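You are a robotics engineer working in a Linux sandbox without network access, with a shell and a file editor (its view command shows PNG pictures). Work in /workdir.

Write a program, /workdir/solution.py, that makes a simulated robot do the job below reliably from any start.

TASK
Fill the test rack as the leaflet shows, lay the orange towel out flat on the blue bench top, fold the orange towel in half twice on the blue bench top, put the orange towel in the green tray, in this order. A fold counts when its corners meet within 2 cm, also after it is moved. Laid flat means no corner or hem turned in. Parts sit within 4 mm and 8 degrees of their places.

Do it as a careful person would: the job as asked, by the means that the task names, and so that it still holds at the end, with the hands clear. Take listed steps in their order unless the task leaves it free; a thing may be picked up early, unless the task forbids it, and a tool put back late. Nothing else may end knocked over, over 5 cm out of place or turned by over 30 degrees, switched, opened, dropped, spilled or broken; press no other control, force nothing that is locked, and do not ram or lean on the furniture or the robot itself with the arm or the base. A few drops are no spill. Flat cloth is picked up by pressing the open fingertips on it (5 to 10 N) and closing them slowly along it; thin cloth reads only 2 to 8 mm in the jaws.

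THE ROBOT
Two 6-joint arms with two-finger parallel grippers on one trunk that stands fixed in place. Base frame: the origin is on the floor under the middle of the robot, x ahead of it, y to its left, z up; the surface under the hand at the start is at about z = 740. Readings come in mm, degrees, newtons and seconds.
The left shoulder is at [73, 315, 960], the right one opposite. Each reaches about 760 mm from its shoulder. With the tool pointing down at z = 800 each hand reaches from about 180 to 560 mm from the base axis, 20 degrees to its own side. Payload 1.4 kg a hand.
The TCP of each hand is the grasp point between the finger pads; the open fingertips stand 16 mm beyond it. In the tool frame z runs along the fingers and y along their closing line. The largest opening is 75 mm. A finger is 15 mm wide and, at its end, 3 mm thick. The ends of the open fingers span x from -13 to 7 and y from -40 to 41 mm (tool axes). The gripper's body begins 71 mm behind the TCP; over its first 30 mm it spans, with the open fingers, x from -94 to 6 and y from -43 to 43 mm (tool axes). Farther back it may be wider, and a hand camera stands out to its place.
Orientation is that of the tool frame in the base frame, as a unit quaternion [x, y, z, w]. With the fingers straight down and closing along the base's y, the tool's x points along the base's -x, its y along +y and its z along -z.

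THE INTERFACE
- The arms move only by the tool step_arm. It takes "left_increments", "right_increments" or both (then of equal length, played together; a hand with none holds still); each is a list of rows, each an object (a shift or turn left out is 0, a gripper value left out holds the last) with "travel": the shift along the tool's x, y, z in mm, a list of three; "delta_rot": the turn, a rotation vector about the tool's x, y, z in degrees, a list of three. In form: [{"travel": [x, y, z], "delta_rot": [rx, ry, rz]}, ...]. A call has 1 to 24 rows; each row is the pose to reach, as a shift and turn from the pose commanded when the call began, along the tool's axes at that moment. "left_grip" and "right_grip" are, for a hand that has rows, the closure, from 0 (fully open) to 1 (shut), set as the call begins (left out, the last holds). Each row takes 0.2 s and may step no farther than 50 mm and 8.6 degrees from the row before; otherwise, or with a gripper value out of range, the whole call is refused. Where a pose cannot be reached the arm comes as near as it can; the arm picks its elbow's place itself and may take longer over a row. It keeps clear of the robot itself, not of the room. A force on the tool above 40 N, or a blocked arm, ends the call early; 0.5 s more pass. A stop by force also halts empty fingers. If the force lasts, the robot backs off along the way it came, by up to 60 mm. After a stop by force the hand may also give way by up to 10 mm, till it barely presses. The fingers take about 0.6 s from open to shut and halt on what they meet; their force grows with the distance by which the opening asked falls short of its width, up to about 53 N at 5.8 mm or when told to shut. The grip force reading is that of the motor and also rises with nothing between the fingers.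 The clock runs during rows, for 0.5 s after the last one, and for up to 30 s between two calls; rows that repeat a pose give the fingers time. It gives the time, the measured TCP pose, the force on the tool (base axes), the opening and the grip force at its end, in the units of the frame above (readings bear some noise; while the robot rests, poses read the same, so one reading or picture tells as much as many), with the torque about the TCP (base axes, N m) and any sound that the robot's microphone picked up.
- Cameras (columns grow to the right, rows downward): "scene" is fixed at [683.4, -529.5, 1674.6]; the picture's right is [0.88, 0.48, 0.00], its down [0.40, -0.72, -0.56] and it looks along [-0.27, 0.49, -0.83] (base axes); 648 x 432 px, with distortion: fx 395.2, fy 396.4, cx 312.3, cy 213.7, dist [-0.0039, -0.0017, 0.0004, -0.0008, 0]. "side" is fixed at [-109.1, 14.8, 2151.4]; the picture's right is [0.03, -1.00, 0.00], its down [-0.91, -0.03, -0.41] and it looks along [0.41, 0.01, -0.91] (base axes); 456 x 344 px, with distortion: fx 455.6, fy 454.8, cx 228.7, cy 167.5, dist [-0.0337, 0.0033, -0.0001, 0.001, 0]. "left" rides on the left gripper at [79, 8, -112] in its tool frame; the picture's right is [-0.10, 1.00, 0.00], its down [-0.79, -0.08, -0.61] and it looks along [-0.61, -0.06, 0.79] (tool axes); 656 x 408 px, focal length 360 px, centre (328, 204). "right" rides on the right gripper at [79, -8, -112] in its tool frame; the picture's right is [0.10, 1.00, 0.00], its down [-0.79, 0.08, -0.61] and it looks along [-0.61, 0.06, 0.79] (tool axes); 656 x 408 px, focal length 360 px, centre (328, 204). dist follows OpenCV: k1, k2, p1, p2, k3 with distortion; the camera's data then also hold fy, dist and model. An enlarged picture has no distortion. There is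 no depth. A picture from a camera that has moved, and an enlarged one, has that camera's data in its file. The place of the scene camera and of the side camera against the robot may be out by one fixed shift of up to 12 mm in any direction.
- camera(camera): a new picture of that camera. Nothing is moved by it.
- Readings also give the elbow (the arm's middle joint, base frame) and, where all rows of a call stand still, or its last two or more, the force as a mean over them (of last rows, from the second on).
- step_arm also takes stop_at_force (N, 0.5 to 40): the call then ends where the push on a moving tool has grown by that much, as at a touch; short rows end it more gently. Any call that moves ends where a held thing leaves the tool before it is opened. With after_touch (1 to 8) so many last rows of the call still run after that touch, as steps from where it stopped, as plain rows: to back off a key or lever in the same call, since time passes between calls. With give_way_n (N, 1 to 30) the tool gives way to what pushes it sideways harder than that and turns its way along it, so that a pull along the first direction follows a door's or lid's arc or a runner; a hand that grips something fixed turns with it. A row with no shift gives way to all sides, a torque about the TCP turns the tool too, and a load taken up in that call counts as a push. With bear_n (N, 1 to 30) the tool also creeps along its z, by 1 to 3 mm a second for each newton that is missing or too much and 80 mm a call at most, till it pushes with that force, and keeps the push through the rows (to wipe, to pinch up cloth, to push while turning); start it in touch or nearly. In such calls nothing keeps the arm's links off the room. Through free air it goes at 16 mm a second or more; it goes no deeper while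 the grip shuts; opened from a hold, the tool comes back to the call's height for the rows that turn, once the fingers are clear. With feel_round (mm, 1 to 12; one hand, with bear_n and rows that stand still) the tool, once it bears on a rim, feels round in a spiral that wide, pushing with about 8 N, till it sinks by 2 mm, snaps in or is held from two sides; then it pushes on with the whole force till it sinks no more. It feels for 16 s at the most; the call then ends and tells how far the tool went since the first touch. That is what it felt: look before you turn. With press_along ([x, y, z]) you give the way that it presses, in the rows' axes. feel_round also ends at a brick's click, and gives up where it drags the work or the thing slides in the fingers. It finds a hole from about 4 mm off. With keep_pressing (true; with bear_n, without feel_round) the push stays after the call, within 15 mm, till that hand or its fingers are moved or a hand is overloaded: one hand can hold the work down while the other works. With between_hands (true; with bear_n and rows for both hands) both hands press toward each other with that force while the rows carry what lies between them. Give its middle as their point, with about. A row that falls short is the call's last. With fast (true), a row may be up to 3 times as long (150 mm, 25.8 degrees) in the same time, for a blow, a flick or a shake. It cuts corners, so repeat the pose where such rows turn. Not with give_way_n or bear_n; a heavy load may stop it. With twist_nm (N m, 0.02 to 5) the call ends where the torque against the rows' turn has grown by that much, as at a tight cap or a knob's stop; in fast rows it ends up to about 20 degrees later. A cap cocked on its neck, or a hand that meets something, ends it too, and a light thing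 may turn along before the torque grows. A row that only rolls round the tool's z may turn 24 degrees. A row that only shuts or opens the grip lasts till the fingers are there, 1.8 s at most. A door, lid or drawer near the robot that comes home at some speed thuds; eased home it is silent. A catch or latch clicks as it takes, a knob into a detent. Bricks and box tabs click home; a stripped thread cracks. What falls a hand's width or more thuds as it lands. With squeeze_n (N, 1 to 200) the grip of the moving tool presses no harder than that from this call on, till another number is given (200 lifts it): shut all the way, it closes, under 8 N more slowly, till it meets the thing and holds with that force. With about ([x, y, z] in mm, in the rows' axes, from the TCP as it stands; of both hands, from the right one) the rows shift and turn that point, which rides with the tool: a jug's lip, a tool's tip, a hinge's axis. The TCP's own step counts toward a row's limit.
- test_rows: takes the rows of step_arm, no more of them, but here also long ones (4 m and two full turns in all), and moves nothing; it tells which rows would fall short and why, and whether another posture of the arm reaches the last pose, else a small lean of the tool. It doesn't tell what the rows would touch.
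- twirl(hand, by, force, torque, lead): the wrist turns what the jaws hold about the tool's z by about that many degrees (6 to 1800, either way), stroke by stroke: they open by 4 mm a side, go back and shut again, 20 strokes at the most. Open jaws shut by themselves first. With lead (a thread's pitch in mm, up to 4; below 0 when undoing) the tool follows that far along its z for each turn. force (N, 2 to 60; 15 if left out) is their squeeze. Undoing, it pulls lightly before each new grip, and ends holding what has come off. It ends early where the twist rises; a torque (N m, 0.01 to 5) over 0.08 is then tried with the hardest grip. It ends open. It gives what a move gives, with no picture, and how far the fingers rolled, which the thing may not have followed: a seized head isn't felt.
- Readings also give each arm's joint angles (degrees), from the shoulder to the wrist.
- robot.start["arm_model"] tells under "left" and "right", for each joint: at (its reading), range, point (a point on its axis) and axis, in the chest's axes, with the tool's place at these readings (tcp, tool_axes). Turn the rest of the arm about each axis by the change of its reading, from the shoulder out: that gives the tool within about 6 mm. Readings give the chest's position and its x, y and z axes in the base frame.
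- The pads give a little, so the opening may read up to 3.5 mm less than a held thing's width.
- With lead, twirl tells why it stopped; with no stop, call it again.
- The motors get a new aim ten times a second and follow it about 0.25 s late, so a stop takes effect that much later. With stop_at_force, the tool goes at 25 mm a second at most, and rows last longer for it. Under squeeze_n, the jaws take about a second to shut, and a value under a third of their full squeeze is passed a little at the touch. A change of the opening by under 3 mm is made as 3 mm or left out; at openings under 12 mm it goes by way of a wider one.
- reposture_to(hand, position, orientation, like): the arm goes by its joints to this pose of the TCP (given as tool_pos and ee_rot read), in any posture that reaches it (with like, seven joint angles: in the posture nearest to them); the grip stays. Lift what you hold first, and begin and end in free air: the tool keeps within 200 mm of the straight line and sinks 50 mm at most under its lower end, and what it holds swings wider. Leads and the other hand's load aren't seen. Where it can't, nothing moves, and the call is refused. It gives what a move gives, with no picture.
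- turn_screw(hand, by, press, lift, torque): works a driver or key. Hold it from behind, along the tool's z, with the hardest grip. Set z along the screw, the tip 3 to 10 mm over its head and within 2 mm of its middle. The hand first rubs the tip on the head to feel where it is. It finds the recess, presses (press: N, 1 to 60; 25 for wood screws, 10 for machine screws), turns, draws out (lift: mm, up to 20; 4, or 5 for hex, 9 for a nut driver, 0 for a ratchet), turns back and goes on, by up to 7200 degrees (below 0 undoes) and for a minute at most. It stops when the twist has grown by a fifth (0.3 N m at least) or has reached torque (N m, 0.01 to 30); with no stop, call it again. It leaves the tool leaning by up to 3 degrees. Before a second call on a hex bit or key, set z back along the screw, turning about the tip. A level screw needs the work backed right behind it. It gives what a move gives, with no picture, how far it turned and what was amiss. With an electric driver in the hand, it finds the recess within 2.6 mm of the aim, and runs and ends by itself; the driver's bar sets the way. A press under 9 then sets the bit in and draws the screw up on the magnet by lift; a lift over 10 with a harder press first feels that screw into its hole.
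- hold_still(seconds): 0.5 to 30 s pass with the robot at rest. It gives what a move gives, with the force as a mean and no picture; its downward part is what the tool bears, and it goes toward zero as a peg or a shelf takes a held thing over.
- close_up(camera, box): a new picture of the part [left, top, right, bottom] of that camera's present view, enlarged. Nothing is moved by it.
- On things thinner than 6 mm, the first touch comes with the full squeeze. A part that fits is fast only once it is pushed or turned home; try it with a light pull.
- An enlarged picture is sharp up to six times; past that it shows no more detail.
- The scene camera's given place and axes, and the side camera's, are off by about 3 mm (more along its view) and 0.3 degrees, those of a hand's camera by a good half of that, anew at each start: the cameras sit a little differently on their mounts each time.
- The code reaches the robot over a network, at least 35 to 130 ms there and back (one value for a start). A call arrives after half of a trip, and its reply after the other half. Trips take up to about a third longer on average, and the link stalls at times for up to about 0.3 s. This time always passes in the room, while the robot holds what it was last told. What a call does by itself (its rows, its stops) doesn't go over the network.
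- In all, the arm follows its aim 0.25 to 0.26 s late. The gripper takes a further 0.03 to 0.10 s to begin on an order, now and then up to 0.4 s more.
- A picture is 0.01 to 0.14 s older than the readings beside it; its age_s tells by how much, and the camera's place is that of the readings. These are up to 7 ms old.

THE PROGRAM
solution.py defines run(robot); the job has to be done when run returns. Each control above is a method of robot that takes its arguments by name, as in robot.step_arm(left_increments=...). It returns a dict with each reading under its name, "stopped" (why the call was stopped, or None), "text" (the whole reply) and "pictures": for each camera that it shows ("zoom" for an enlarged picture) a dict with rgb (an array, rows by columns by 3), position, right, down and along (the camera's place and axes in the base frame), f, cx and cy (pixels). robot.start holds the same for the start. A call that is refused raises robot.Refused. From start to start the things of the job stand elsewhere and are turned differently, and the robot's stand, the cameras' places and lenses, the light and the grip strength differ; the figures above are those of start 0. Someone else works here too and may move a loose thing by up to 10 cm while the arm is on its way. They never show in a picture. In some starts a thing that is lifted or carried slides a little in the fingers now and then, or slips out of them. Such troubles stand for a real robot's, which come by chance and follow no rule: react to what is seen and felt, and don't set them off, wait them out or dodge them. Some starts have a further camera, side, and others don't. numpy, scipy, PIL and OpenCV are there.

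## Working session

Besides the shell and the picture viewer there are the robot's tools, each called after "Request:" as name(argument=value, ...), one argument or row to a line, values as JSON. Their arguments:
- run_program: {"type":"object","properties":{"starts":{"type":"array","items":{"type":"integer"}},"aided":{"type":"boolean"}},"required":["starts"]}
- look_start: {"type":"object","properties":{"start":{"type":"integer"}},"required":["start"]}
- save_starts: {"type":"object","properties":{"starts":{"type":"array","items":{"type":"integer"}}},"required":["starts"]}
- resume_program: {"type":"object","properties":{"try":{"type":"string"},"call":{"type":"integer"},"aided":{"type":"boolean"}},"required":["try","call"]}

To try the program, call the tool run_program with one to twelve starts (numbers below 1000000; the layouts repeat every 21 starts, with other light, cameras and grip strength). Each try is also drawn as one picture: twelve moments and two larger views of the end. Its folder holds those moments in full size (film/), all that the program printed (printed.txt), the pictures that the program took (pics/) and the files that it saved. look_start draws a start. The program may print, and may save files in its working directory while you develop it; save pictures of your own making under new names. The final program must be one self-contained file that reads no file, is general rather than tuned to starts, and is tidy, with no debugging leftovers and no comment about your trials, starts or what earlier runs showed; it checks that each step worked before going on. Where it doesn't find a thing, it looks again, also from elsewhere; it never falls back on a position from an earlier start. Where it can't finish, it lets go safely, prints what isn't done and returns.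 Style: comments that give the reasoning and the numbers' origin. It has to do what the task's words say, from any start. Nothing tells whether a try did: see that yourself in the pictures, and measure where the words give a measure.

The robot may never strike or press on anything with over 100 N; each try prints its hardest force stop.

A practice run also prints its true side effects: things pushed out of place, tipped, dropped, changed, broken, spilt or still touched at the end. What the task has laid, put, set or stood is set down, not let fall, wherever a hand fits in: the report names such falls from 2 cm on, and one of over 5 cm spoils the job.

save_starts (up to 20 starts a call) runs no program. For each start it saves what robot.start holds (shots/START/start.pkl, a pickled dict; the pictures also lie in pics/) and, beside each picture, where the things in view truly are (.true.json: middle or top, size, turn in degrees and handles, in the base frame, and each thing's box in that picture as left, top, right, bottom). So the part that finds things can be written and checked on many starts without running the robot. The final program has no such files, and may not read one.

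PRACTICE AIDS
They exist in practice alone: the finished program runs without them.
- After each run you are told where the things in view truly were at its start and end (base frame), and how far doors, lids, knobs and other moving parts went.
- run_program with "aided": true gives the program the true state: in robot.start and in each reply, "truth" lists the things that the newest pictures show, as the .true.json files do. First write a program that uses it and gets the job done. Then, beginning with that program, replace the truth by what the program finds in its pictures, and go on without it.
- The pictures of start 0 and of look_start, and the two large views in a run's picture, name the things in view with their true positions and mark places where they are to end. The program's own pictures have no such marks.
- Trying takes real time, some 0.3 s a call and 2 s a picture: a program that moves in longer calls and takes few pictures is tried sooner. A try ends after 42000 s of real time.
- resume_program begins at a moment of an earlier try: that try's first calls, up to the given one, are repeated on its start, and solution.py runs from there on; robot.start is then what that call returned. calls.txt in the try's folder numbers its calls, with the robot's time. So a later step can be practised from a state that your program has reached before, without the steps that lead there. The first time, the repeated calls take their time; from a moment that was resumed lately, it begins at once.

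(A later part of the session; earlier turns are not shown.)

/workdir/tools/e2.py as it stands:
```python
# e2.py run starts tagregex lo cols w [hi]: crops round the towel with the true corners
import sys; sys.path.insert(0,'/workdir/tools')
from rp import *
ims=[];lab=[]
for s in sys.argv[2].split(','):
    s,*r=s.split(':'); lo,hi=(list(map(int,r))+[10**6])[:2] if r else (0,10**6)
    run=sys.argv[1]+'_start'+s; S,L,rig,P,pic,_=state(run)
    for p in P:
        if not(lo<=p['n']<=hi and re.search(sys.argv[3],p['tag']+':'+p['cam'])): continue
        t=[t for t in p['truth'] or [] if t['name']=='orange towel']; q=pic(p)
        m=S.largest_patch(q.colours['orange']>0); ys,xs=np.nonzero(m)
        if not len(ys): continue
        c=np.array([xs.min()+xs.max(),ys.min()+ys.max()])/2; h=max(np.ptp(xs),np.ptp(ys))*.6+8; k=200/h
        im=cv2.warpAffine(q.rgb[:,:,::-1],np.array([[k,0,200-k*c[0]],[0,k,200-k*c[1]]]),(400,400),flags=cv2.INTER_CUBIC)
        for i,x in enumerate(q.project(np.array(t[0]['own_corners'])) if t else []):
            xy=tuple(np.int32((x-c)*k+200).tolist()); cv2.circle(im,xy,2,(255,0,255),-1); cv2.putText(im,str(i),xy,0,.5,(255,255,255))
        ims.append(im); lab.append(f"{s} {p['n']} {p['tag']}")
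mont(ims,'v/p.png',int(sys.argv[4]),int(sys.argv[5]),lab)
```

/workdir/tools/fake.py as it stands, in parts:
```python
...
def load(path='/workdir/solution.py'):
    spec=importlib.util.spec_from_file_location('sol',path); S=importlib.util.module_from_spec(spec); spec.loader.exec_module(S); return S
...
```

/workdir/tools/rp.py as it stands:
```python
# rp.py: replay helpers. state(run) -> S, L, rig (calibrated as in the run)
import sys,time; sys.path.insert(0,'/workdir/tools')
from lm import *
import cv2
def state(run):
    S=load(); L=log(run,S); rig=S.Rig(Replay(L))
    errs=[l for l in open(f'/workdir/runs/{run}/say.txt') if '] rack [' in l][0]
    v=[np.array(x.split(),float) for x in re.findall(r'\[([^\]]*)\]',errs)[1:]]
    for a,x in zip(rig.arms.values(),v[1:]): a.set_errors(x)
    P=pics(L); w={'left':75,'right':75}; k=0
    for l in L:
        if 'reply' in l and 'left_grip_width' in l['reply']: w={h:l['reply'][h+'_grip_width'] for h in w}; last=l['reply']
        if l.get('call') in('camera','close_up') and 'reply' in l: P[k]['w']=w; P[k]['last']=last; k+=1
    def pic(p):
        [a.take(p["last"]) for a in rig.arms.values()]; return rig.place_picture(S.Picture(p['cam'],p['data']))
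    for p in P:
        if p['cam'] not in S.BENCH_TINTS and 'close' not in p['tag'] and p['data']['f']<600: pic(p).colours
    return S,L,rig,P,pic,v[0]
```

```bash
cd /workdir; for s in 105 106 107 108 110 115 121 124; do echo "== $s"; grep -nE 'FOLD|hem |closed|press|snap (took|hang|laid|fold|tray)|RECT (fold|tray)|MOVE|packet|TROUBLE' runs/017_start$s/say.txt | awk '/FOLD1/{p=1} p' | cut -c1-230 | head -42; done
```

```text
== 105
129:[331 660s] FOLD1 2
130:[331 660s] hem [253. 215.] [528.5 226.5] bow -5 true [[535, 226, 743], [534, -171, 744], [255, -160, 748], [274, 206, 778]]
131:[334 667s] hem [249. 193.] [528.5 224.5] bow -15 true [[535, 226, 743], [534, -171, 744], [255, -160, 748], [274, 206, 778]]
132:[334 667s] hem [ 533.6 -169.6] [ 250. -157.] bow -7 true [[535, 226, 743], [534, -171, 744], [255, -160, 748], [274, 206, 778]]
133:[337 674s] hem [ 533.6 -167.6] [ 253.5 -157. ] bow -6 true [[535, 226, 743], [534, -171, 744], [255, -160, 748], [274, 206, 778]]
134:[338 678s]   press [('left', 5.3, 9, array([-0.7,  0.5,  6.4])), ('right', 7.7, 10, array([-0.3, -0.5,  7.3]))]
135:[339 679s]   press [('left', 8.1, 9, array([-0.7,  0.1,  8. ])), ('right', 9.5, 10, array([-1.6, -0.7,  8.6]))]
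136:[340 682s]   closed [('left', 4.3, 46.1), ('right', 4.3, 43.1)]
137:[344 684s] snap took [[513, 228, 743], [515, -170, 744], [281, -167, 750], [291, 218, 782]] 0.88 w [4.3, 4.3] wall 4882
138:[346 688s] snap hang [[257, 226, 785], [252, -165, 783], [231, -168, 785], [240, 224, 786]] 0.12 w [4.3, 4.3] wall 4936
139:[348 692s] snap laid [[325, 228, 744], [322, -169, 743], [312, -169, 751], [320, 228, 756]] 0.48 w [3.9, 4.3] wall 4977
140:[361 719s] snap fold1 [[325, 228, 745], [322, -169, 743], [311, -169, 751], [320, 228, 755]] 0.5 w [74.5, 55.8] wall 5055
141:[361 719s] RECT fold1 [378.3  28. ] -1 [154.5 407.1] area 0.527 true [397  13 397  11] 0.5 pairs [[5, 0], [11, 0], [3, 397], [9, 397]] max 397
143:[361 719s] FOLD2 68 48 13 55
144:[361 719s] hem [ 310.4 -171.2] [321.  230.5] bow -14 true [[325, 228, 745], [322, -169, 743], [311, -169, 751], [320, 228, 755]]
145:[363 724s] hem [ 311.5 -172.5] [359.5 226.5] bow -2 true [[325, 228, 745], [322, -169, 743], [311, -169, 751], [320, 228, 755]]
146:[364 728s]   press [('left', 19.1, 24, array([-2. ,  0.5,  9.6]))]
147:[365 731s]   closed [('left', 8.6, 40.7)]
148:[368 733s] snap took [[340, 218, 744], [334, -156, 743], [324, -157, 750], [336, 218, 750]] 0.47 w [8.2, 55.8] wall 5157
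149:[370 738s] snap hang [[523, 345, 762], [523, 329, 787], [494, 325, 797], [525, 360, 769]] 0.1 w [7.8, 55.8] wall 5205
150:[372 743s] snap laid [[461, 303, 743], [454, 269, 746], [432, 243, 742], [454, 309, 748]] 0.28 w [7.0, 55.8] wall 5244
151:[380 756s] snap fold2 [[461, 303, 743], [454, 269, 746], [432, 243, 742], [454, 309, 748]] 0.29 w [74.9, 55.8] wall 5278
152:[380 756s] RECT fold2 [413.5 189.1] -50 [161.  217.6] area 0.292 true [34 34 69 10] 0.29 pairs [[7, -6], [22, 26], [7, 34], [22, 66]] max 70
== 106
110:[279 608s] FOLD1 4
111:[279 608s] hem [405.  246.5] [666.8 212. ] bow -3 true [[669, 214, 743], [632, -167, 743], [359, -145, 747], [404, 248, 753]]
112:[282 615s] hem [399.5 244.5] [665.5 209. ] bow -3 true [[669, 214, 743], [632, -167, 743], [359, -145, 747], [404, 248, 753]]
113:[282 615s] hem [ 632.5 -164.5] [ 359.5 -143. ] bow 0 true [[669, 214, 743], [632, -167, 743], [359, -145, 747], [404, 248, 753]]
114:[285 623s] hem [ 630.5 -162.5] [ 355.5 -140.5] bow -1 true [[669, 214, 743], [632, -167, 743], [359, -145, 747], [404, 248, 753]]
115:[286 627s]   press [('left', 10.4, 17, array([-1. ,  0.5,  5.6])), ('right', 12.7, 16, array([-2.5, -0.8,  7.3]))]
116:[287 628s]   press [('left', 15.7, 17, array([-1.7,  0.5,  8.8])), ('right', 15.3, 16, array([-1.7, -1.3,  9.4]))]
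117:[288 632s]   closed [('left', 3.7, 58.0), ('right', 3.7, 55.6)]
118:[292 634s] snap took [[656, 224, 743], [612, -172, 743], [380, -147, 747], [425, 247, 753]] 0.89 w [3.7, 3.7] wall 3839
119:[294 639s] snap hang [[342, 237, 785], [344, -158, 785], [326, -159, 783], [315, 232, 791]] 0.14 w [3.7, 3.7] wall 3878
120:[296 643s] snap laid [[424, 241, 746], [416, -156, 743], [408, -156, 753], [419, 237, 759]] 0.47 w [3.7, 3.7] wall 3912
121:[308 669s] snap fold1 [[423, 241, 746], [416, -156, 743], [408, -156, 753], [418, 237, 759]] 0.5 w [74.5, 56.4] wall 3976
122:[308 669s] RECT fold1 [475.4  40. ] -1 [156.9 403.3] area 0.512 true [397  12 393  14] 0.5 pairs [[5, 4], [8, 0], [7, 397], [10, 393]] max 397
124:[308 669s] FOLD2 35 48 7.5 55
125:[308 669s] hem [ 413.5 -158.5] [428.  240.8] bow -23 true [[423, 241, 746], [416, -156, 743], [408, -156, 753], [418, 237, 759]]
126:[311 675s] hem [ 407.5 -158.5] [453.  238.5] bow -4 true [[423, 241, 746], [416, -156, 743], [408, -156, 753], [418, 237, 759]]
127:[312 680s]   press [('left', 9.9, 16, array([ 0.7, -2.6,  7. ]))]
128:[313 682s]   press [('left', 15.5, 16, array([-2.7,  1.2,  8.2]))]
129:[314 685s]   closed [('left', 4.4, 54.1)]
130:[317 687s] snap took [[422, 228, 745], [413, -142, 743], [405, -141, 752], [416, 224, 759]] 0.46 w [4.1, 56.4] wall 4122
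131:[319 692s] snap hang [[533, 343, 779], [543, 330, 782], [518, 322, 796], [548, 364, 801]] 0.09 w [4.1, 56.4] wall 4194
132:[321 698s] snap laid [[472, 280, 743], [486, 264, 743], [442, 247, 743], [468, 271, 764]] 0.27 w [3.7, 56.4] wall 4255
133:[329 712s] snap fold2 [[472, 280, 743], [486, 264, 743], [442, 247, 743], [468, 271, 764]] 0.28 w [74.8, 56.4] wall 4309
134:[329 712s] RECT fold2 [471.7 153.8] -31 [152.9 219.8] area 0.28 true [21 47 41 23] 0.28 pairs [[4, 9], [44, 17], [-14, 16], [26, 24]] max 47
141:[340 735s] MOVE 15 0 70
142:[342 739s] packet [492.9 150.3 740. ] [121.9 226.5] spot [454.4  89.8 749.1]
143:[343 744s]   press [('right', 22.6, 21, array([-2. , -0.5, 11.2]))]
144:[344 747s]   closed [('right', 12.2, 39.0)]
145:[347 749s] snap took [[477, 267, 743], [489, 250, 743], [444, 236, 743], [473, 256, 765]] 0.24 w [74.8, 11.2] wall 4474
146:[350 758s] snap hang [[608, -154, 769], [599, -168, 775], [590, -199, 787], [597, -133, 795]] 0.1 w [74.8, 9.9] wall 4636
147:[352 763s] snap laid [[581, -261, 751], [571, -279, 747], [556, -323, 747], [571, -278, 767]] 0.23 w [74.8, 9.9] wall 4785
148:[362 778s] snap tray [[581, -261, 751], [571, -279, 747], [556, -323, 747], [571, -278, 767]] 0.25 w [74.8, 75.1] wall 4876
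149:[362 778s] RECT tray [ 620.4 -381.3] -12 [162.  222.6] area 0.271 true [20 46 51 25] 0.25 pairs [[10, 17], [15, 44], [10, 18], [15, 45]] max 67
== 107
74:[223 463s] FOLD1 2
75:[223 463s] hem [247.5 369. ] [512.  379.6] bow 0 true [[250, 368, 748], [250, -15, 743], [524, -19, 743], [519, 376, 743]]
76:[226 470s] hem [244.7 366. ] [515.  376.5] bow -1 true [[250, 368, 748], [250, -15, 743], [524, -19, 743], [519, 376, 743]]
77:[226 470s] hem [520.5 -14.5] [251.5 -14.5] bow 0 true [[250, 368, 748], [250, -15, 743], [524, -19, 743], [519, 376, 743]]
78:[229 479s] hem [522.5 -14.5] [247.5 -10.5] bow 1 true [[250, 368, 748], [250, -15, 743], [524, -19, 743], [519, 376, 743]]
79:[230 482s]   press [('left', 4.1, 8, array([0.1, 0.2, 7.2])), ('right', 15.1, 15, array([-2.8, -3.7,  8.2]))]
80:[231 484s]   press [('left', 7.1, 8, array([-0.5,  0.2,  8.9])), ('right', 15.0, 15, array([-4.1, -3.4,  8.4]))]
81:[232 487s]   closed [('left', 4.0, 43.6), ('right', 4.0, 50.4)]
82:[236 489s] snap took [[270, 377, 745], [272, -21, 743], [504, -19, 744], [501, 374, 743]] 0.91 w [4.0, 4.0] wall 2747
83:[238 493s] snap hang [[215, 379, 786], [226, -15, 779], [242, -14, 780], [236, 373, 791]] 0.14 w [4.0, 4.0] wall 2820
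84:[240 497s] snap laid [[300, 379, 751], [293, -18, 747], [303, -19, 743], [314, 377, 744]] 0.48 w [4.0, 4.0] wall 2874
85:[252 522s] snap fold1 [[300, 379, 751], [292, -18, 747], [303, -18, 743], [314, 377, 744]] 0.49 w [75.0, 55.6] wall 2963
86:[252 522s] RECT fold1 [356.2 180.9] 1 [152.3 408.6] area 0.52 true [397  11 395  15] 0.49 pairs [[-14, 2], [-11, 0], [8, 397], [11, 395]] max 397
88:[252 522s] FOLD2 100 48 13 55
89:[252 522s] hem [291.5 -16.5] [299.5 380.5] bow -13 true [[300, 379, 751], [292, -18, 747], [303, -18, 743], [314, 377, 744]]
90:[254 526s] hem [332.  -19.3] [377.5 376.5] bow -1 true [[300, 379, 751], [292, -18, 747], [303, -18, 743], [314, 377, 744]]
91:[255 530s]   press [('left', 9.0, 21, array([ 1.4, -1.6,  5.8]))]
92:[256 532s]   press [('left', 21.1, 21, array([ 1.6, -2.1, 11.5]))]
93:[257 534s]   closed [('left', 0.0, 39.3)]
94:[259 538s] TROUBLE the left hand does not catch the folded towel
96:[275 569s]   press [('left', 4.8, 6, array([-1.1, -0.3,  9.4]))]
97:[276 572s]   closed [('left', 6.8, 43.2)]
99:[280 580s] snap hang [[351, 62, 1200], [333, 82, 928], [346, 44, 880], [371, 39, 1183]] 0.11 w [6.0, 74.6] wall 3371
100:[283 591s] snap laid [[362, 544, 789], [320, 268, 743], [342, 228, 744], [364, 530, 751]] 0.39 w [6.0, 74.6] wall 3493
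102:[290 601s] TROUBLE the right hand can't get at the towel's corner
107:[306 635s]   press [('left', 4.3, 6, array([0. , 0.1, 7.2]))]
108:[307 636s]   press [('left', 5.9, 6, array([-0.2, -0.2,  9.4]))]
109:[308 640s]   closed [('left', 4.0, 50.7)]
111:[311 647s] snap hang [[342, -22, 863], [346, 54, 1207], [368, 39, 986], [418, 23, 761]] 0.15 w [3.6, 74.6] wall 3766
112:[314 657s] snap laid [[336, 247, 748], [361, 528, 789], [390, 392, 743], [395, 115, 745]] 0.49 w [3.6, 74.6] wall 3835
114:[321 670s]   press [('right', 26.7, 23, array([-6.5, -6.1,  8.5]))]
115:[322 673s]   closed [('right', 6.0, 43.7)]
122:[329 685s] snap hang [[168, 133, 825], [227, 442, 1011], [227, 246, 831], [229, -7, 1013]] 0.2 w [3.4, 5.4] wall 4096
123:[331 690s] snap laid [[331, 127, 776], [503, 432, 788], [349, 246, 743], [493, -3, 783]] 0.49 w [3.4, 5.4] wall 4163
125:[337 696s] TROUBLE the hem that lies open ends at neither hand
129:[354 731s]   press [('left', 4.8, 8, array([-0.5, -0.6,  4.9]))]
130:[355 733s]   press [('left', 6.9, 8, array([-2.2, -0.8,  8.4]))]
131:[356 736s]   closed [('left', 4.4, 50.8)]
133:[359 742s] snap hang [[422, 10, 833], [435, 8, 1029], [342, 55, 1197], [355, 16, 906]] 0.13 w [4.4, 74.6] wall 4423
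134:[362 753s] snap laid [[399, 195, 748], [390, 358, 743], [352, 539, 786], [346, 272, 743]] 0.51 w [4.4, 74.6] wall 4520
136:[369 765s]   press [('right', 36.6, 28, array([-6.8, -9.8,  7.2]))]
137:[370 768s]   closed [('right', 5.6, 48.9)]
== 108
55:[173 370s] FOLD1 4
56:[173 370s] hem [253.  282.5] [516.5 280.5] bow 4 true [[521, 279, 748], [522, -116, 744], [248, -107, 745], [255, 280, 743]]
57:[176 376s] hem [251.5 280.5] [515.  278.5] bow 1 true [[521, 279, 748], [522, -116, 744], [248, -107, 745], [255, 280, 743]]
58:[176 376s] hem [ 522.5 -110.5] [ 250.4 -103.2] bow -3 true [[521, 279, 748], [522, -116, 744], [248, -107, 745], [255, 280, 743]]
59:[179 384s] hem [ 522.5 -110.5] [ 247.5 -102.5] bow -2 true [[521, 279, 748], [522, -116, 744], [248, -107, 745], [255, 280, 743]]
60:[180 388s]   press [('left', 4.3, 8, array([-0.4, -0.3,  7. ])), ('right', 8.9, 11, array([-2.4, -3.2,  7.6]))]
61:[181 389s]   press [('left', 6.9, 8, array([-3.1,  0.6,  8.8])), ('right', 10.8, 11, array([-2.8, -2.8,  8.5]))]
62:[182 393s]   closed [('left', 3.7, 59.9), ('right', 3.7, 59.9)]
63:[186 395s] snap took [[507, 280, 749], [505, -116, 744], [271, -112, 746], [281, 285, 743]] 0.9 w [3.7, 3.7] wall 2212
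64:[188 399s] snap hang [[251, 280, 792], [241, -111, 784], [213, -111, 781], [226, 274, 787]] 0.12 w [3.7, 3.7] wall 2255
65:[190 403s] snap laid [[321, 285, 743], [304, -112, 743], [293, -108, 751], [314, 285, 748]] 0.47 w [3.7, 3.7] wall 2297
66:[199 416s] TROUBLE a move ended early: out of reach
68:[219 451s]   press [('left', 5.2, 6, array([-0.3,  1.8,  7.6]))]
69:[220 455s]   closed [('left', 4.2, 55.6)]
71:[224 463s] snap hang [[363, -30, 1026], [359, -117, 816], [436, -71, 906], [350, -50, 1211]] 0.16 w [3.8, 75.0] wall 2591
72:[227 474s] snap laid [[389, 329, 743], [360, 32, 743], [420, 179, 743], [352, 427, 780]] 0.5 w [3.8, 75.0] wall 2684
74:[234 486s]   press [('right', 15.4, 15, array([-1.1,  0. ,  8.5]))]
75:[235 490s]   closed [('right', 6.9, 43.1)]
82:[242 502s] snap hang [[240, 166, 821], [234, -121, 988], [240, 31, 800], [223, 343, 1007]] 0.16 w [3.8, 6.1] wall 3040
83:[244 507s] snap laid [[358, 165, 743], [502, -119, 761], [332, 26, 746], [499, 336, 782]] 0.5 w [3.8, 6.1] wall 3113
85:[253 521s]   press [('right', 14.0, 15, array([ 1.4, -1. ,  8.2]))]
86:[254 524s]   closed [('right', 4.3, 59.9)]
93:[260 535s] snap hang [[599, 251, 804], [591, -130, 829], [555, -118, 1010], [554, 250, 1013]] 0.15 w [3.8, 4.2] wall 3519
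94:[263 542s] snap laid [[523, 259, 746], [509, -136, 747], [283, -114, 794], [276, 249, 792]] 0.83 w [3.8, 4.2] wall 3589
95:[270 551s] TROUBLE a move ended early: out of reach
97:[290 594s]   press [('left', 2.7, 6, array([-0.4,  0.3,  8.5]))]
98:[291 595s]   press [('left', 5.7, 6, array([-1.9,  0.8, 13.1]))]
99:[292 599s]   closed [('left', 4.3, 51.0)]
101:[295 606s] snap hang [[386, -93, 1026], [394, -135, 815], [378, -47, 905], [346, -49, 1215]] 0.16 w [4.0, 75.0] wall 3829
102:[298 617s] snap laid [[367, 329, 743], [416, 0, 748], [383, 178, 743], [354, 424, 784]] 0.5 w [3.8, 75.0] wall 3915
104:[305 630s]   press [('right', 15.0, 16, array([-0.9,  0.4,  8.7]))]
105:[306 634s]   closed [('right', 3.7, 54.1)]
107:[308 639s] TROUBLE a move ended early: stopped in row 9 (right hand): the held thing left the tool; the commanded pose is now the measured one
112:[329 688s]   press [('left', 6.7, 6, array([-2.3, -0.3, 15.5]))]
113:[330 692s]   closed [('left', 10.7, 35.3)]
115:[337 708s]   press [('left', 4.7, 9, array([-1.1,  1.7,  7. ]))]
116:[338 709s]   press [('left', 8.5, 9, array([-1.5,  2.5,  9.7]))]
117:[339 713s]   closed [('left', 4.0, 59.2)]
119:[343 723s] snap hang [[356, -66, 914], [351, -82, 1190], [434, -135, 1017], [402, -20, 829]] 0.13 w [3.8, 74.6] wall 4816
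120:[346 733s] snap laid [[380, 192, 746], [344, 412, 754], [312, 268, 743], [444, 139, 743]] 0.35 w [3.8, 74.6] wall 4940
122:[353 746s]   press [('right', 26.4, 24, array([-7.2, -6.3,  9.6]))]
123:[354 749s]   closed [('right', 8.2, 42.7)]
== 110
131:[336 709s] FOLD1 2
132:[336 709s] hem [261.5 217. ] [531.3 216. ] bow 1 true [[258, -173, 745], [263, 215, 743], [534, 212, 743], [535, -187, 743]]
133:[339 716s] hem [261.5 216.5] [529.  212.5] bow 2 true [[258, -173, 745], [263, 215, 743], [534, 212, 743], [535, -187, 743]]
134:[339 716s] hem [ 536.5 -186.5] [ 261.5 -172.5] bow -3 true [[258, -173, 745], [263, 215, 743], [534, 212, 743], [535, -187, 743]]
135:[342 723s] hem [ 538.5 -182.5] [ 259.5 -170.5] bow -4 true [[258, -173, 745], [263, 215, 743], [534, 212, 743], [535, -187, 743]]
136:[343 726s]   press [('left', 4.9, 9, array([-1. ,  0.7,  6.3])), ('right', 8.3, 10, array([-2. ,  0.2,  7.6]))]
137:[344 728s]   press [('left', 8.0, 9, array([-0.4, -0.2,  8.7])), ('right', 9.6, 10, array([-0.2,  0. ,  7.6]))]
138:[345 731s]   closed [('left', 4.1, 48.6), ('right', 4.1, 43.5)]
139:[349 733s] snap took [[282, -180, 746], [283, 218, 743], [517, 213, 743], [519, -185, 743]] 0.91 w [4.1, 4.1] wall 4421
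140:[351 737s] snap hang [[234, -182, 782], [228, 213, 786], [247, 212, 784], [258, -183, 784]] 0.11 w [4.1, 4.1] wall 4461
141:[353 741s] snap laid [[309, -181, 752], [321, 215, 746], [333, 214, 743], [320, -183, 743]] 0.49 w [4.1, 4.1] wall 4512
142:[365 764s] snap fold1 [[308, -181, 752], [321, 215, 746], [332, 214, 743], [319, -183, 743]] 0.51 w [75.1, 74.8] wall 4612
143:[365 764s] RECT fold1 [375.1  13.4] -2 [154.8 406.9] area 0.521 true [396  11 397  14] 0.51 pairs [[-11, 2], [-11, 1], [-13, -396], [-13, -397]] max 398
145:[365 764s] FOLD2 100 48 7.5 55
146:[365 764s] hem [ 309.5 -180.5] [321.  216.5] bow -15 true [[308, -181, 752], [321, 215, 746], [332, 214, 743], [319, -183, 743]]
147:[367 770s] hem [ 355.5 -178.5] [401.5 210.5] bow 0 true [[308, -181, 752], [321, 215, 746], [332, 214, 743], [319, -183, 743]]
148:[368 774s]   press [('left', 7.0, 19, array([-4.3,  1.1,  4.2]))]
149:[369 776s]   press [('left', 17.9, 19, array([-4.6,  0.6,  7.9]))]
150:[370 779s]   closed [('left', 0.0, 34.3)]
151:[372 782s] TROUBLE the left hand does not catch the folded towel
== 115
36:[146 304s] FOLD1 2
37:[146 304s] hem [250.4 273.2] [515.  286.5] bow 0 true [[518, 286, 749], [522, -110, 744], [261, -96, 759], [250, 272, 743]]
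38:[149 310s] hem [247.5 270.5] [514.5 282.5] bow -2 true [[518, 286, 749], [522, -110, 744], [261, -96, 759], [250, 272, 743]]
39:[149 310s] hem [ 517.  -108.5] [261.5 -94.5] bow 2 true [[518, 286, 749], [522, -110, 744], [261, -96, 759], [250, 272, 743]]
40:[152 318s] hem [ 518.  -105.3] [246.7 -84. ] bow -1 true [[518, 286, 749], [522, -110, 744], [261, -96, 759], [250, 272, 743]]
41:[153 322s]   press [('left', 3.8, 8, array([0.2, 0.8, 6. ])), ('right', 8.8, 11, array([-1.2, -1.5,  7.6]))]
42:[154 323s]   press [('left', 7.2, 8, array([-1. ,  0.8,  7.8])), ('right', 10.9, 11, array([-1.7, -2. ,  9.6]))]
43:[155 327s]   closed [('left', 4.0, 58.2), ('right', 4.1, 54.4)]
44:[159 328s] snap took [[505, 287, 749], [503, -109, 744], [273, -104, 743], [277, 292, 743]] 0.9 w [3.8, 4.0] wall 1515
45:[161 333s] snap hang [[248, 287, 791], [238, -102, 782], [217, -104, 779], [227, 285, 790]] 0.16 w [3.8, 4.0] wall 1568
46:[163 336s] snap laid [[321, 292, 743], [309, -104, 743], [297, -103, 747], [312, 292, 748]] 0.48 w [3.8, 4.0] wall 1614
47:[175 360s] snap fold1 [[320, 292, 743], [309, -104, 743], [296, -103, 747], [312, 292, 748]] 0.5 w [74.7, 56.3] wall 1679
48:[175 360s] RECT fold1 [364.4  95.2] -1 [158.8 398. ] area 0.514 true [396  13 395   9] 0.5 pairs [[8, 0], [13, -1], [11, 396], [16, 395]] max 396
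50:[175 360s] FOLD2 68 56 13 55
51:[175 360s] hem [ 296. -100.] [312.  291.6] bow -18 true [[320, 292, 743], [309, -104, 743], [296, -103, 747], [312, 292, 748]]
52:[177 364s] hem [ 301.5 -102.5] [354.  289.3] bow -2 true [[320, 292, 743], [309, -104, 743], [296, -103, 747], [312, 292, 748]]
53:[178 368s]   press [('left', 13.1, 20, array([-4.2,  1.4,  8.8]))]
54:[179 370s]   press [('left', 18.3, 20, array([-6.8,  3.1, 10.9]))]
55:[180 373s]   closed [('left', 9.7, 40.1)]
56:[183 375s] snap took [[328, 284, 743], [318, -91, 743], [307, -90, 747], [321, 285, 748]] 0.46 w [9.5, 56.3] wall 1796
57:[185 381s] snap hang [[489, 356, 778], [521, 340, 781], [487, 336, 792], [485, 378, 787]] 0.1 w [8.6, 56.3] wall 1845
58:[187 386s] snap laid [[428, 298, 743], [449, 248, 742], [411, 265, 743], [408, 300, 743]] 0.27 w [8.3, 56.3] wall 1901
59:[195 398s] snap fold2 [[428, 298, 743], [449, 249, 742], [411, 265, 743], [408, 300, 743]] 0.28 w [75.1, 56.3] wall 1955
60:[195 398s] RECT fold2 [397.5 179.5] -45 [165.  211.7] area 0.286 true [53 41 35 20] 0.28 pairs [[20, -2], [38, -16], [-21, 49], [-3, 35]] max 65
65:[202 417s] MOVE 30 15 56
66:[204 422s] packet [427.1 176.2 740. ] [124.8 232.9] spot [360.9 107.8 754. ]
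67:[205 426s]   press [('right', 19.5, 18, array([-5.3, -8.5, 18.8]))]
68:[206 426s] TROUBLE a move ended early: stopped in row 1 (right hand): the force on the tool passed its limit at 42 N (the readings are from after the stop); the commanded pose is now the measured one
70:[222 460s]   press [('left', 8.7, 9, array([-3.5,  0.7,  8.1]))]
71:[223 463s]   closed [('left', 8.6, 41.0)]
73:[227 472s] snap hang [[378, -67, 1170], [385, -66, 1189], [353, -7, 986], [350, -42, 1194]] 0.12 w [6.8, 75.1] wall 2242
74:[230 482s] snap laid [[364, 437, 742], [391, 409, 743], [318, 330, 743], [366, 440, 782]] 0.23 w [6.3, 75.1] wall 2344
76:[235 492s] TROUBLE the towel has not unfolded as it hung
81:[251 525s]   press [('left', 5.8, 7, array([-0.6,  0.4,  8.7]))]
82:[252 528s]   closed [('left', 9.2, 42.2)]
84:[258 540s]   press [('left', 13.1, 10, array([-1.6,  0.6, 12.3]))]
85:[259 543s]   closed [('left', 9.2, 42.7)]
87:[266 558s]   press [('left', 6.3, 9, array([-0.3,  0.4,  6.8]))]
88:[267 560s]   press [('left', 8.5, 9, array([-0.9,  0.2,  7.6]))]
89:[268 563s]   closed [('left', 9.2, 40.4)]
91:[273 575s]   press [('left', 9.6, 11, array([-1.3,  1.3,  6.7]))]
92:[274 578s]   closed [('left', 10.3, 40.9)]
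== 121
99:[266 547s] FOLD1 0
100:[266 547s] hem [237.5 266.5] [506. 272.] bow 1 true [[511, 271, 744], [516, -127, 743], [257, -123, 762], [239, 264, 743]]
101:[269 554s] hem [237.5 264.5] [506.5 270.5] bow 0 true [[511, 271, 744], [516, -127, 743], [257, -123, 762], [239, 264, 743]]
102:[269 554s] hem [ 516.5 -124.5] [ 256.7 -114. ] bow -3 true [[511, 271, 744], [516, -127, 743], [257, -123, 762], [239, 264, 743]]
103:[272 561s] hem [ 515.  -122.5] [ 247.5 -114.5] bow -3 true [[511, 271, 744], [516, -127, 743], [257, -123, 762], [239, 264, 743]]
104:[273 565s]   press [('left', 5.0, 7, array([-0.5,  1.1,  6.4])), ('right', 8.0, 10, array([-2. , -0.7,  9.1]))]
105:[274 566s]   press [('left', 6.8, 7, array([-1. ,  0.5,  9. ])), ('right', 9.9, 10, array([-2.5, -1.2, 10.1]))]
106:[275 570s]   closed [('left', 4.1, 59.0), ('right', 3.8, 59.8)]
107:[279 571s] snap took [[493, 273, 744], [501, -125, 743], [267, -128, 747], [260, 269, 743]] 0.9 w [3.8, 3.8] wall 3255
108:[281 576s] snap hang [[241, 271, 787], [223, -121, 784], [208, -124, 782], [204, 269, 787]] 0.12 w [4.1, 3.8] wall 3323
109:[283 579s] snap laid [[307, 272, 743], [300, -125, 743], [288, -125, 750], [297, 272, 748]] 0.48 w [3.8, 3.8] wall 3368
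110:[295 602s] snap fold1 [[306, 272, 743], [299, -125, 743], [287, -124, 750], [297, 272, 748]] 0.5 w [74.9, 55.7] wall 3449
111:[295 602s] RECT fold1 [355.  73.] -1 [154.  405.1] area 0.524 true [397  13 396  10] 0.5 pairs [[9, 0], [12, -1], [7, 397], [10, 396]] max 397
113:[295 602s] FOLD2 68 56 13 55
114:[295 602s] hem [ 288.  -123.6] [295.5 274.5] bow -12 true [[306, 272, 743], [299, -125, 743], [287, -124, 750], [297, 272, 748]]
115:[297 607s] hem [ 293.5 -124.5] [337.5 270.5] bow -2 true [[306, 272, 743], [299, -125, 743], [287, -124, 750], [297, 272, 748]]
116:[298 611s]   press [('left', 15.4, 20, array([-0.6, -1.1, 10.1]))]
117:[299 614s]   closed [('left', 11.5, 34.5)]
118:[302 616s] snap took [[317, 255, 743], [309, -113, 743], [299, -111, 749], [307, 255, 748]] 0.45 w [7.9, 55.7] wall 3545
119:[304 621s] snap hang [[496, 346, 768], [533, 323, 777], [491, 316, 789], [491, 361, 774]] 0.1 w [7.7, 55.7] wall 3590
120:[306 626s] snap laid [[431, 287, 743], [465, 252, 743], [423, 232, 742], [415, 295, 744]] 0.27 w [7.2, 55.7] wall 3636
121:[314 639s] snap fold2 [[431, 288, 743], [465, 252, 743], [423, 232, 742], [415, 295, 744]] 0.28 w [74.9, 55.7] wall 3673
122:[314 639s] RECT fold2 [396.5 169.5] -45 [166.5 210.3] area 0.293 true [49 46 63 17] 0.28 pairs [[16, -7], [42, 20], [-34, 36], [-8, 63]] max 66
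125:[325 662s]   press [('left', 9.5, 9, array([ 0.5, -1. ,  8.2]))]
126:[326 665s]   closed [('left', 5.5, 51.5)]
128:[330 674s] snap hang [[327, -29, 1035], [377, -102, 815], [413, -19, 906], [345, -54, 1207]] 0.13 w [4.3, 55.7] wall 3836
129:[333 684s] snap laid [[358, 330, 743], [386, 7, 746], [398, 186, 743], [351, 425, 778]] 0.5 w [4.3, 55.7] wall 3911
131:[340 697s]   press [('right', 14.4, 16, array([-2.6, -3.8,  8.8]))]
132:[341 700s]   closed [('right', 3.6, 46.0)]
139:[348 712s] snap hang [[233, 194, 812], [231, -130, 1011], [233, 33, 803], [218, 349, 1005]] 0.17 w [4.3, 3.1] wall 4209
140:[350 717s] snap laid [[344, 196, 745], [495, -131, 780], [319, 34, 749], [495, 343, 778]] 0.55 w [4.3, 3.1] wall 4251
142:[359 730s]   press [('right', 14.2, 15, array([0.5, 0.1, 9.5]))]
143:[360 734s]   closed [('right', 4.6, 53.3)]
150:[366 744s] snap hang [[595, 255, 806], [604, -131, 823], [542, -100, 999], [554, 248, 1007]] 0.15 w [4.1, 4.3] wall 4539
151:[369 751s] snap laid [[525, 261, 743], [517, -137, 745], [266, -100, 788], [275, 248, 792]] 0.84 w [4.1, 4.3] wall 4680
156:[382 775s] FOLD1 4
157:[382 775s] hem [253.5 270.5] [516.5 264.5] bow 2 true [[525, 261, 743], [518, -137, 745], [247, -122, 750], [254, 267, 743]]
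158:[385 782s] hem [251.5 268.5] [518.5 260.5] bow 1 true [[525, 261, 743], [518, -137, 745], [247, -122, 750], [254, 267, 743]]
159:[385 782s] hem [ 518.5 -132.5] [ 247.5 -118.5] bow -1 true [[525, 261, 743], [518, -137, 745], [247, -122, 750], [254, 267, 743]]
160:[388 789s] hem [ 518.5 -130.5] [ 243.5 -116.5] bow -1 true [[525, 261, 743], [518, -137, 745], [247, -122, 750], [254, 267, 743]]
161:[389 793s]   press [('left', 5.7, 8, array([-2.1,  0.6,  6.5])), ('right', 8.4, 10, array([-0.3, -0.5,  9.6]))]
162:[390 794s]   press [('left', 7.5, 8, array([-1.6, -0.3,  9.1])), ('right', 10.2, 10, array([-0.6,  0. ,  9.4]))]
== 124
90:[265 541s] FOLD1 2
91:[265 541s] hem [301.5 270.5] [557. 284.] bow 5 true [[296, 272, 743], [310, -113, 743], [581, -114, 743], [563, 283, 743]]
92:[268 548s] hem [293.5 268.5] [560.5 278.5] bow 2 true [[296, 272, 743], [310, -113, 743], [581, -114, 743], [563, 283, 743]]
93:[268 548s] hem [ 578.5 -108.5] [ 307.5 -114.5] bow 2 true [[296, 272, 743], [310, -113, 743], [581, -114, 743], [563, 283, 743]]
94:[271 555s] hem [ 580.5 -106.5] [ 305.5 -110.5] bow -2 true [[296, 272, 743], [310, -113, 743], [581, -114, 743], [563, 283, 743]]
95:[272 559s]   press [('left', 6.6, 10, array([-1.5,  0.3,  6.9])), ('right', 12.5, 14, array([-3.2, -0.1,  9.1]))]
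96:[273 560s]   press [('left', 9.4, 10, array([-3.1,  0.1,  8.8])), ('right', 13.6, 14, array([-2.6, -2.1,  8.3]))]
97:[274 564s]   closed [('left', 4.0, 50.3), ('right', 4.0, 56.6)]
98:[278 566s] snap took [[317, 278, 746], [330, -118, 743], [563, -114, 743], [546, 281, 743]] 0.89 w [4.0, 4.0] wall 3653
99:[280 570s] snap hang [[261, 280, 785], [266, -114, 782], [286, -116, 780], [278, 276, 788]] 0.13 w [4.0, 4.0] wall 3693
100:[282 574s] snap laid [[357, 281, 749], [353, -115, 748], [358, -116, 743], [369, 281, 743]] 0.49 w [4.0, 4.0] wall 3730
101:[294 598s] snap fold1 [[357, 281, 749], [353, -115, 748], [358, -116, 743], [369, 281, 743]] 0.51 w [74.9, 55.4] wall 3787
102:[294 598s] RECT fold1 [418.  79.] 0 [153. 403.] area 0.515 true [396   7 397  13] 0.51 pairs [[-12, 0], [-5, 1], [4, 396], [11, 397]] max 397
104:[294 598s] FOLD2 100 48 7.5 55
105:[294 598s] hem [ 357.3 -118. ] [357.5 278.5] bow -15 true [[357, 281, 749], [353, -115, 748], [358, -116, 743], [369, 281, 743]]
106:[296 602s] hem [ 391.5 -116.5] [431.  280.5] bow -3 true [[357, 281, 749], [353, -115, 748], [358, -116, 743], [369, 281, 743]]
107:[297 607s]   press [('left', 7.4, 18, array([ 1. , -2. ,  5.8]))]
108:[298 608s]   press [('left', 17.3, 18, array([ 0. , -0.5,  8.6]))]
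109:[299 612s]   closed [('left', 0.0, 44.5)]
110:[301 615s] TROUBLE the left hand does not catch the folded towel
112:[319 654s]   press [('left', 7.2, 7, array([-0.3,  1.4,  7. ]))]
113:[320 657s]   closed [('left', 5.4, 51.9)]
115:[324 665s] snap hang [[404, -49, 1201], [380, -87, 921], [437, -113, 857], [419, -53, 1195]] 0.1 w [4.7, 74.9] wall 4022
116:[327 676s] snap laid [[404, 429, 784], [360, 112, 754], [397, 75, 746], [414, 434, 769]] 0.38 w [4.7, 74.9] wall 4168
118:[334 687s]   press [('right', 23.4, 21, array([ 0.2, -2.3, 11.5]))]
119:[335 690s]   closed [('right', 6.1, 49.2)]
125:[341 701s] snap hang [[278, 308, 1009], [276, -54, 981], [280, -69, 1002], [287, 310, 994]] 0.22 w [4.7, 5.8] wall 4515
126:[343 706s] snap laid [[553, 298, 785], [539, -54, 757], [540, -67, 771], [563, 300, 770]] 0.35 w [4.7, 5.8] wall 4657
128:[349 713s] TROUBLE the hem that lies open ends at neither hand
```

```bash
cd /workdir/tools; python3 e2.py 017 115:175:196,121:295:315,105:361:381,106:308:330 'snap-(took|hang|laid|fold2)' 4 400; python3 - <<'E'
import pickle
L=pickle.load(open('/workdir/runs/017_start115/log.pkl','rb'))
for l in L[::-1]:
    for t in (l.get('reply') or {}).get('truth') or []:
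        if t['name']=='orange towel': print(t); raise SystemExit
E
```

```text
{'name': 'orange towel', 'centre': [415.0, 188.0, 756.0], 'corners': [[387.0, 18.0, 760.0], [455.0, 7.0, 743.0], [458.0, 326.0, 750.0], [333.0, 308.0, 757.0]], 'top_z': 795.0, 'own_corners': [[455.0, 7.0, 743.0], [341.0, 239.0, 770.0], [333.0, 308.0, 757.0], [389.0, 20.0, 744.0]], 'lies_open': 0.32}
```

View /workdir/v/p.png

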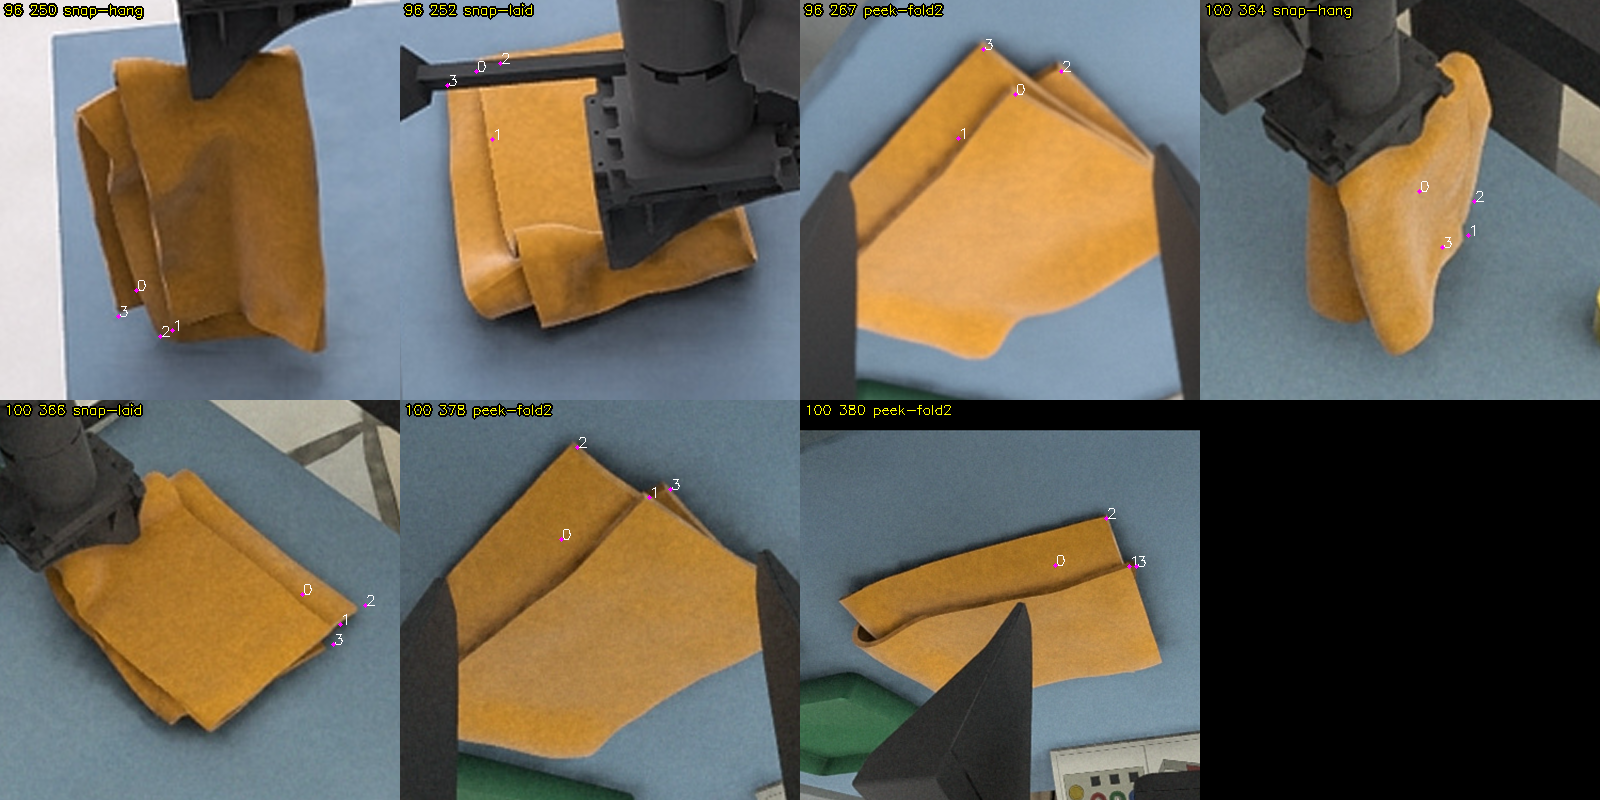

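```bash
cd /workdir; python3 tools/e2.py 017 115:175:196,121:295:315,105:361:381,106:308:330 'snap-(took|hang|laid|fold2)' 4 400; ls -la v/p.png
```

```text
-rw-r--r-- 1 agent agent 2866050 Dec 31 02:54 v/p.png
```

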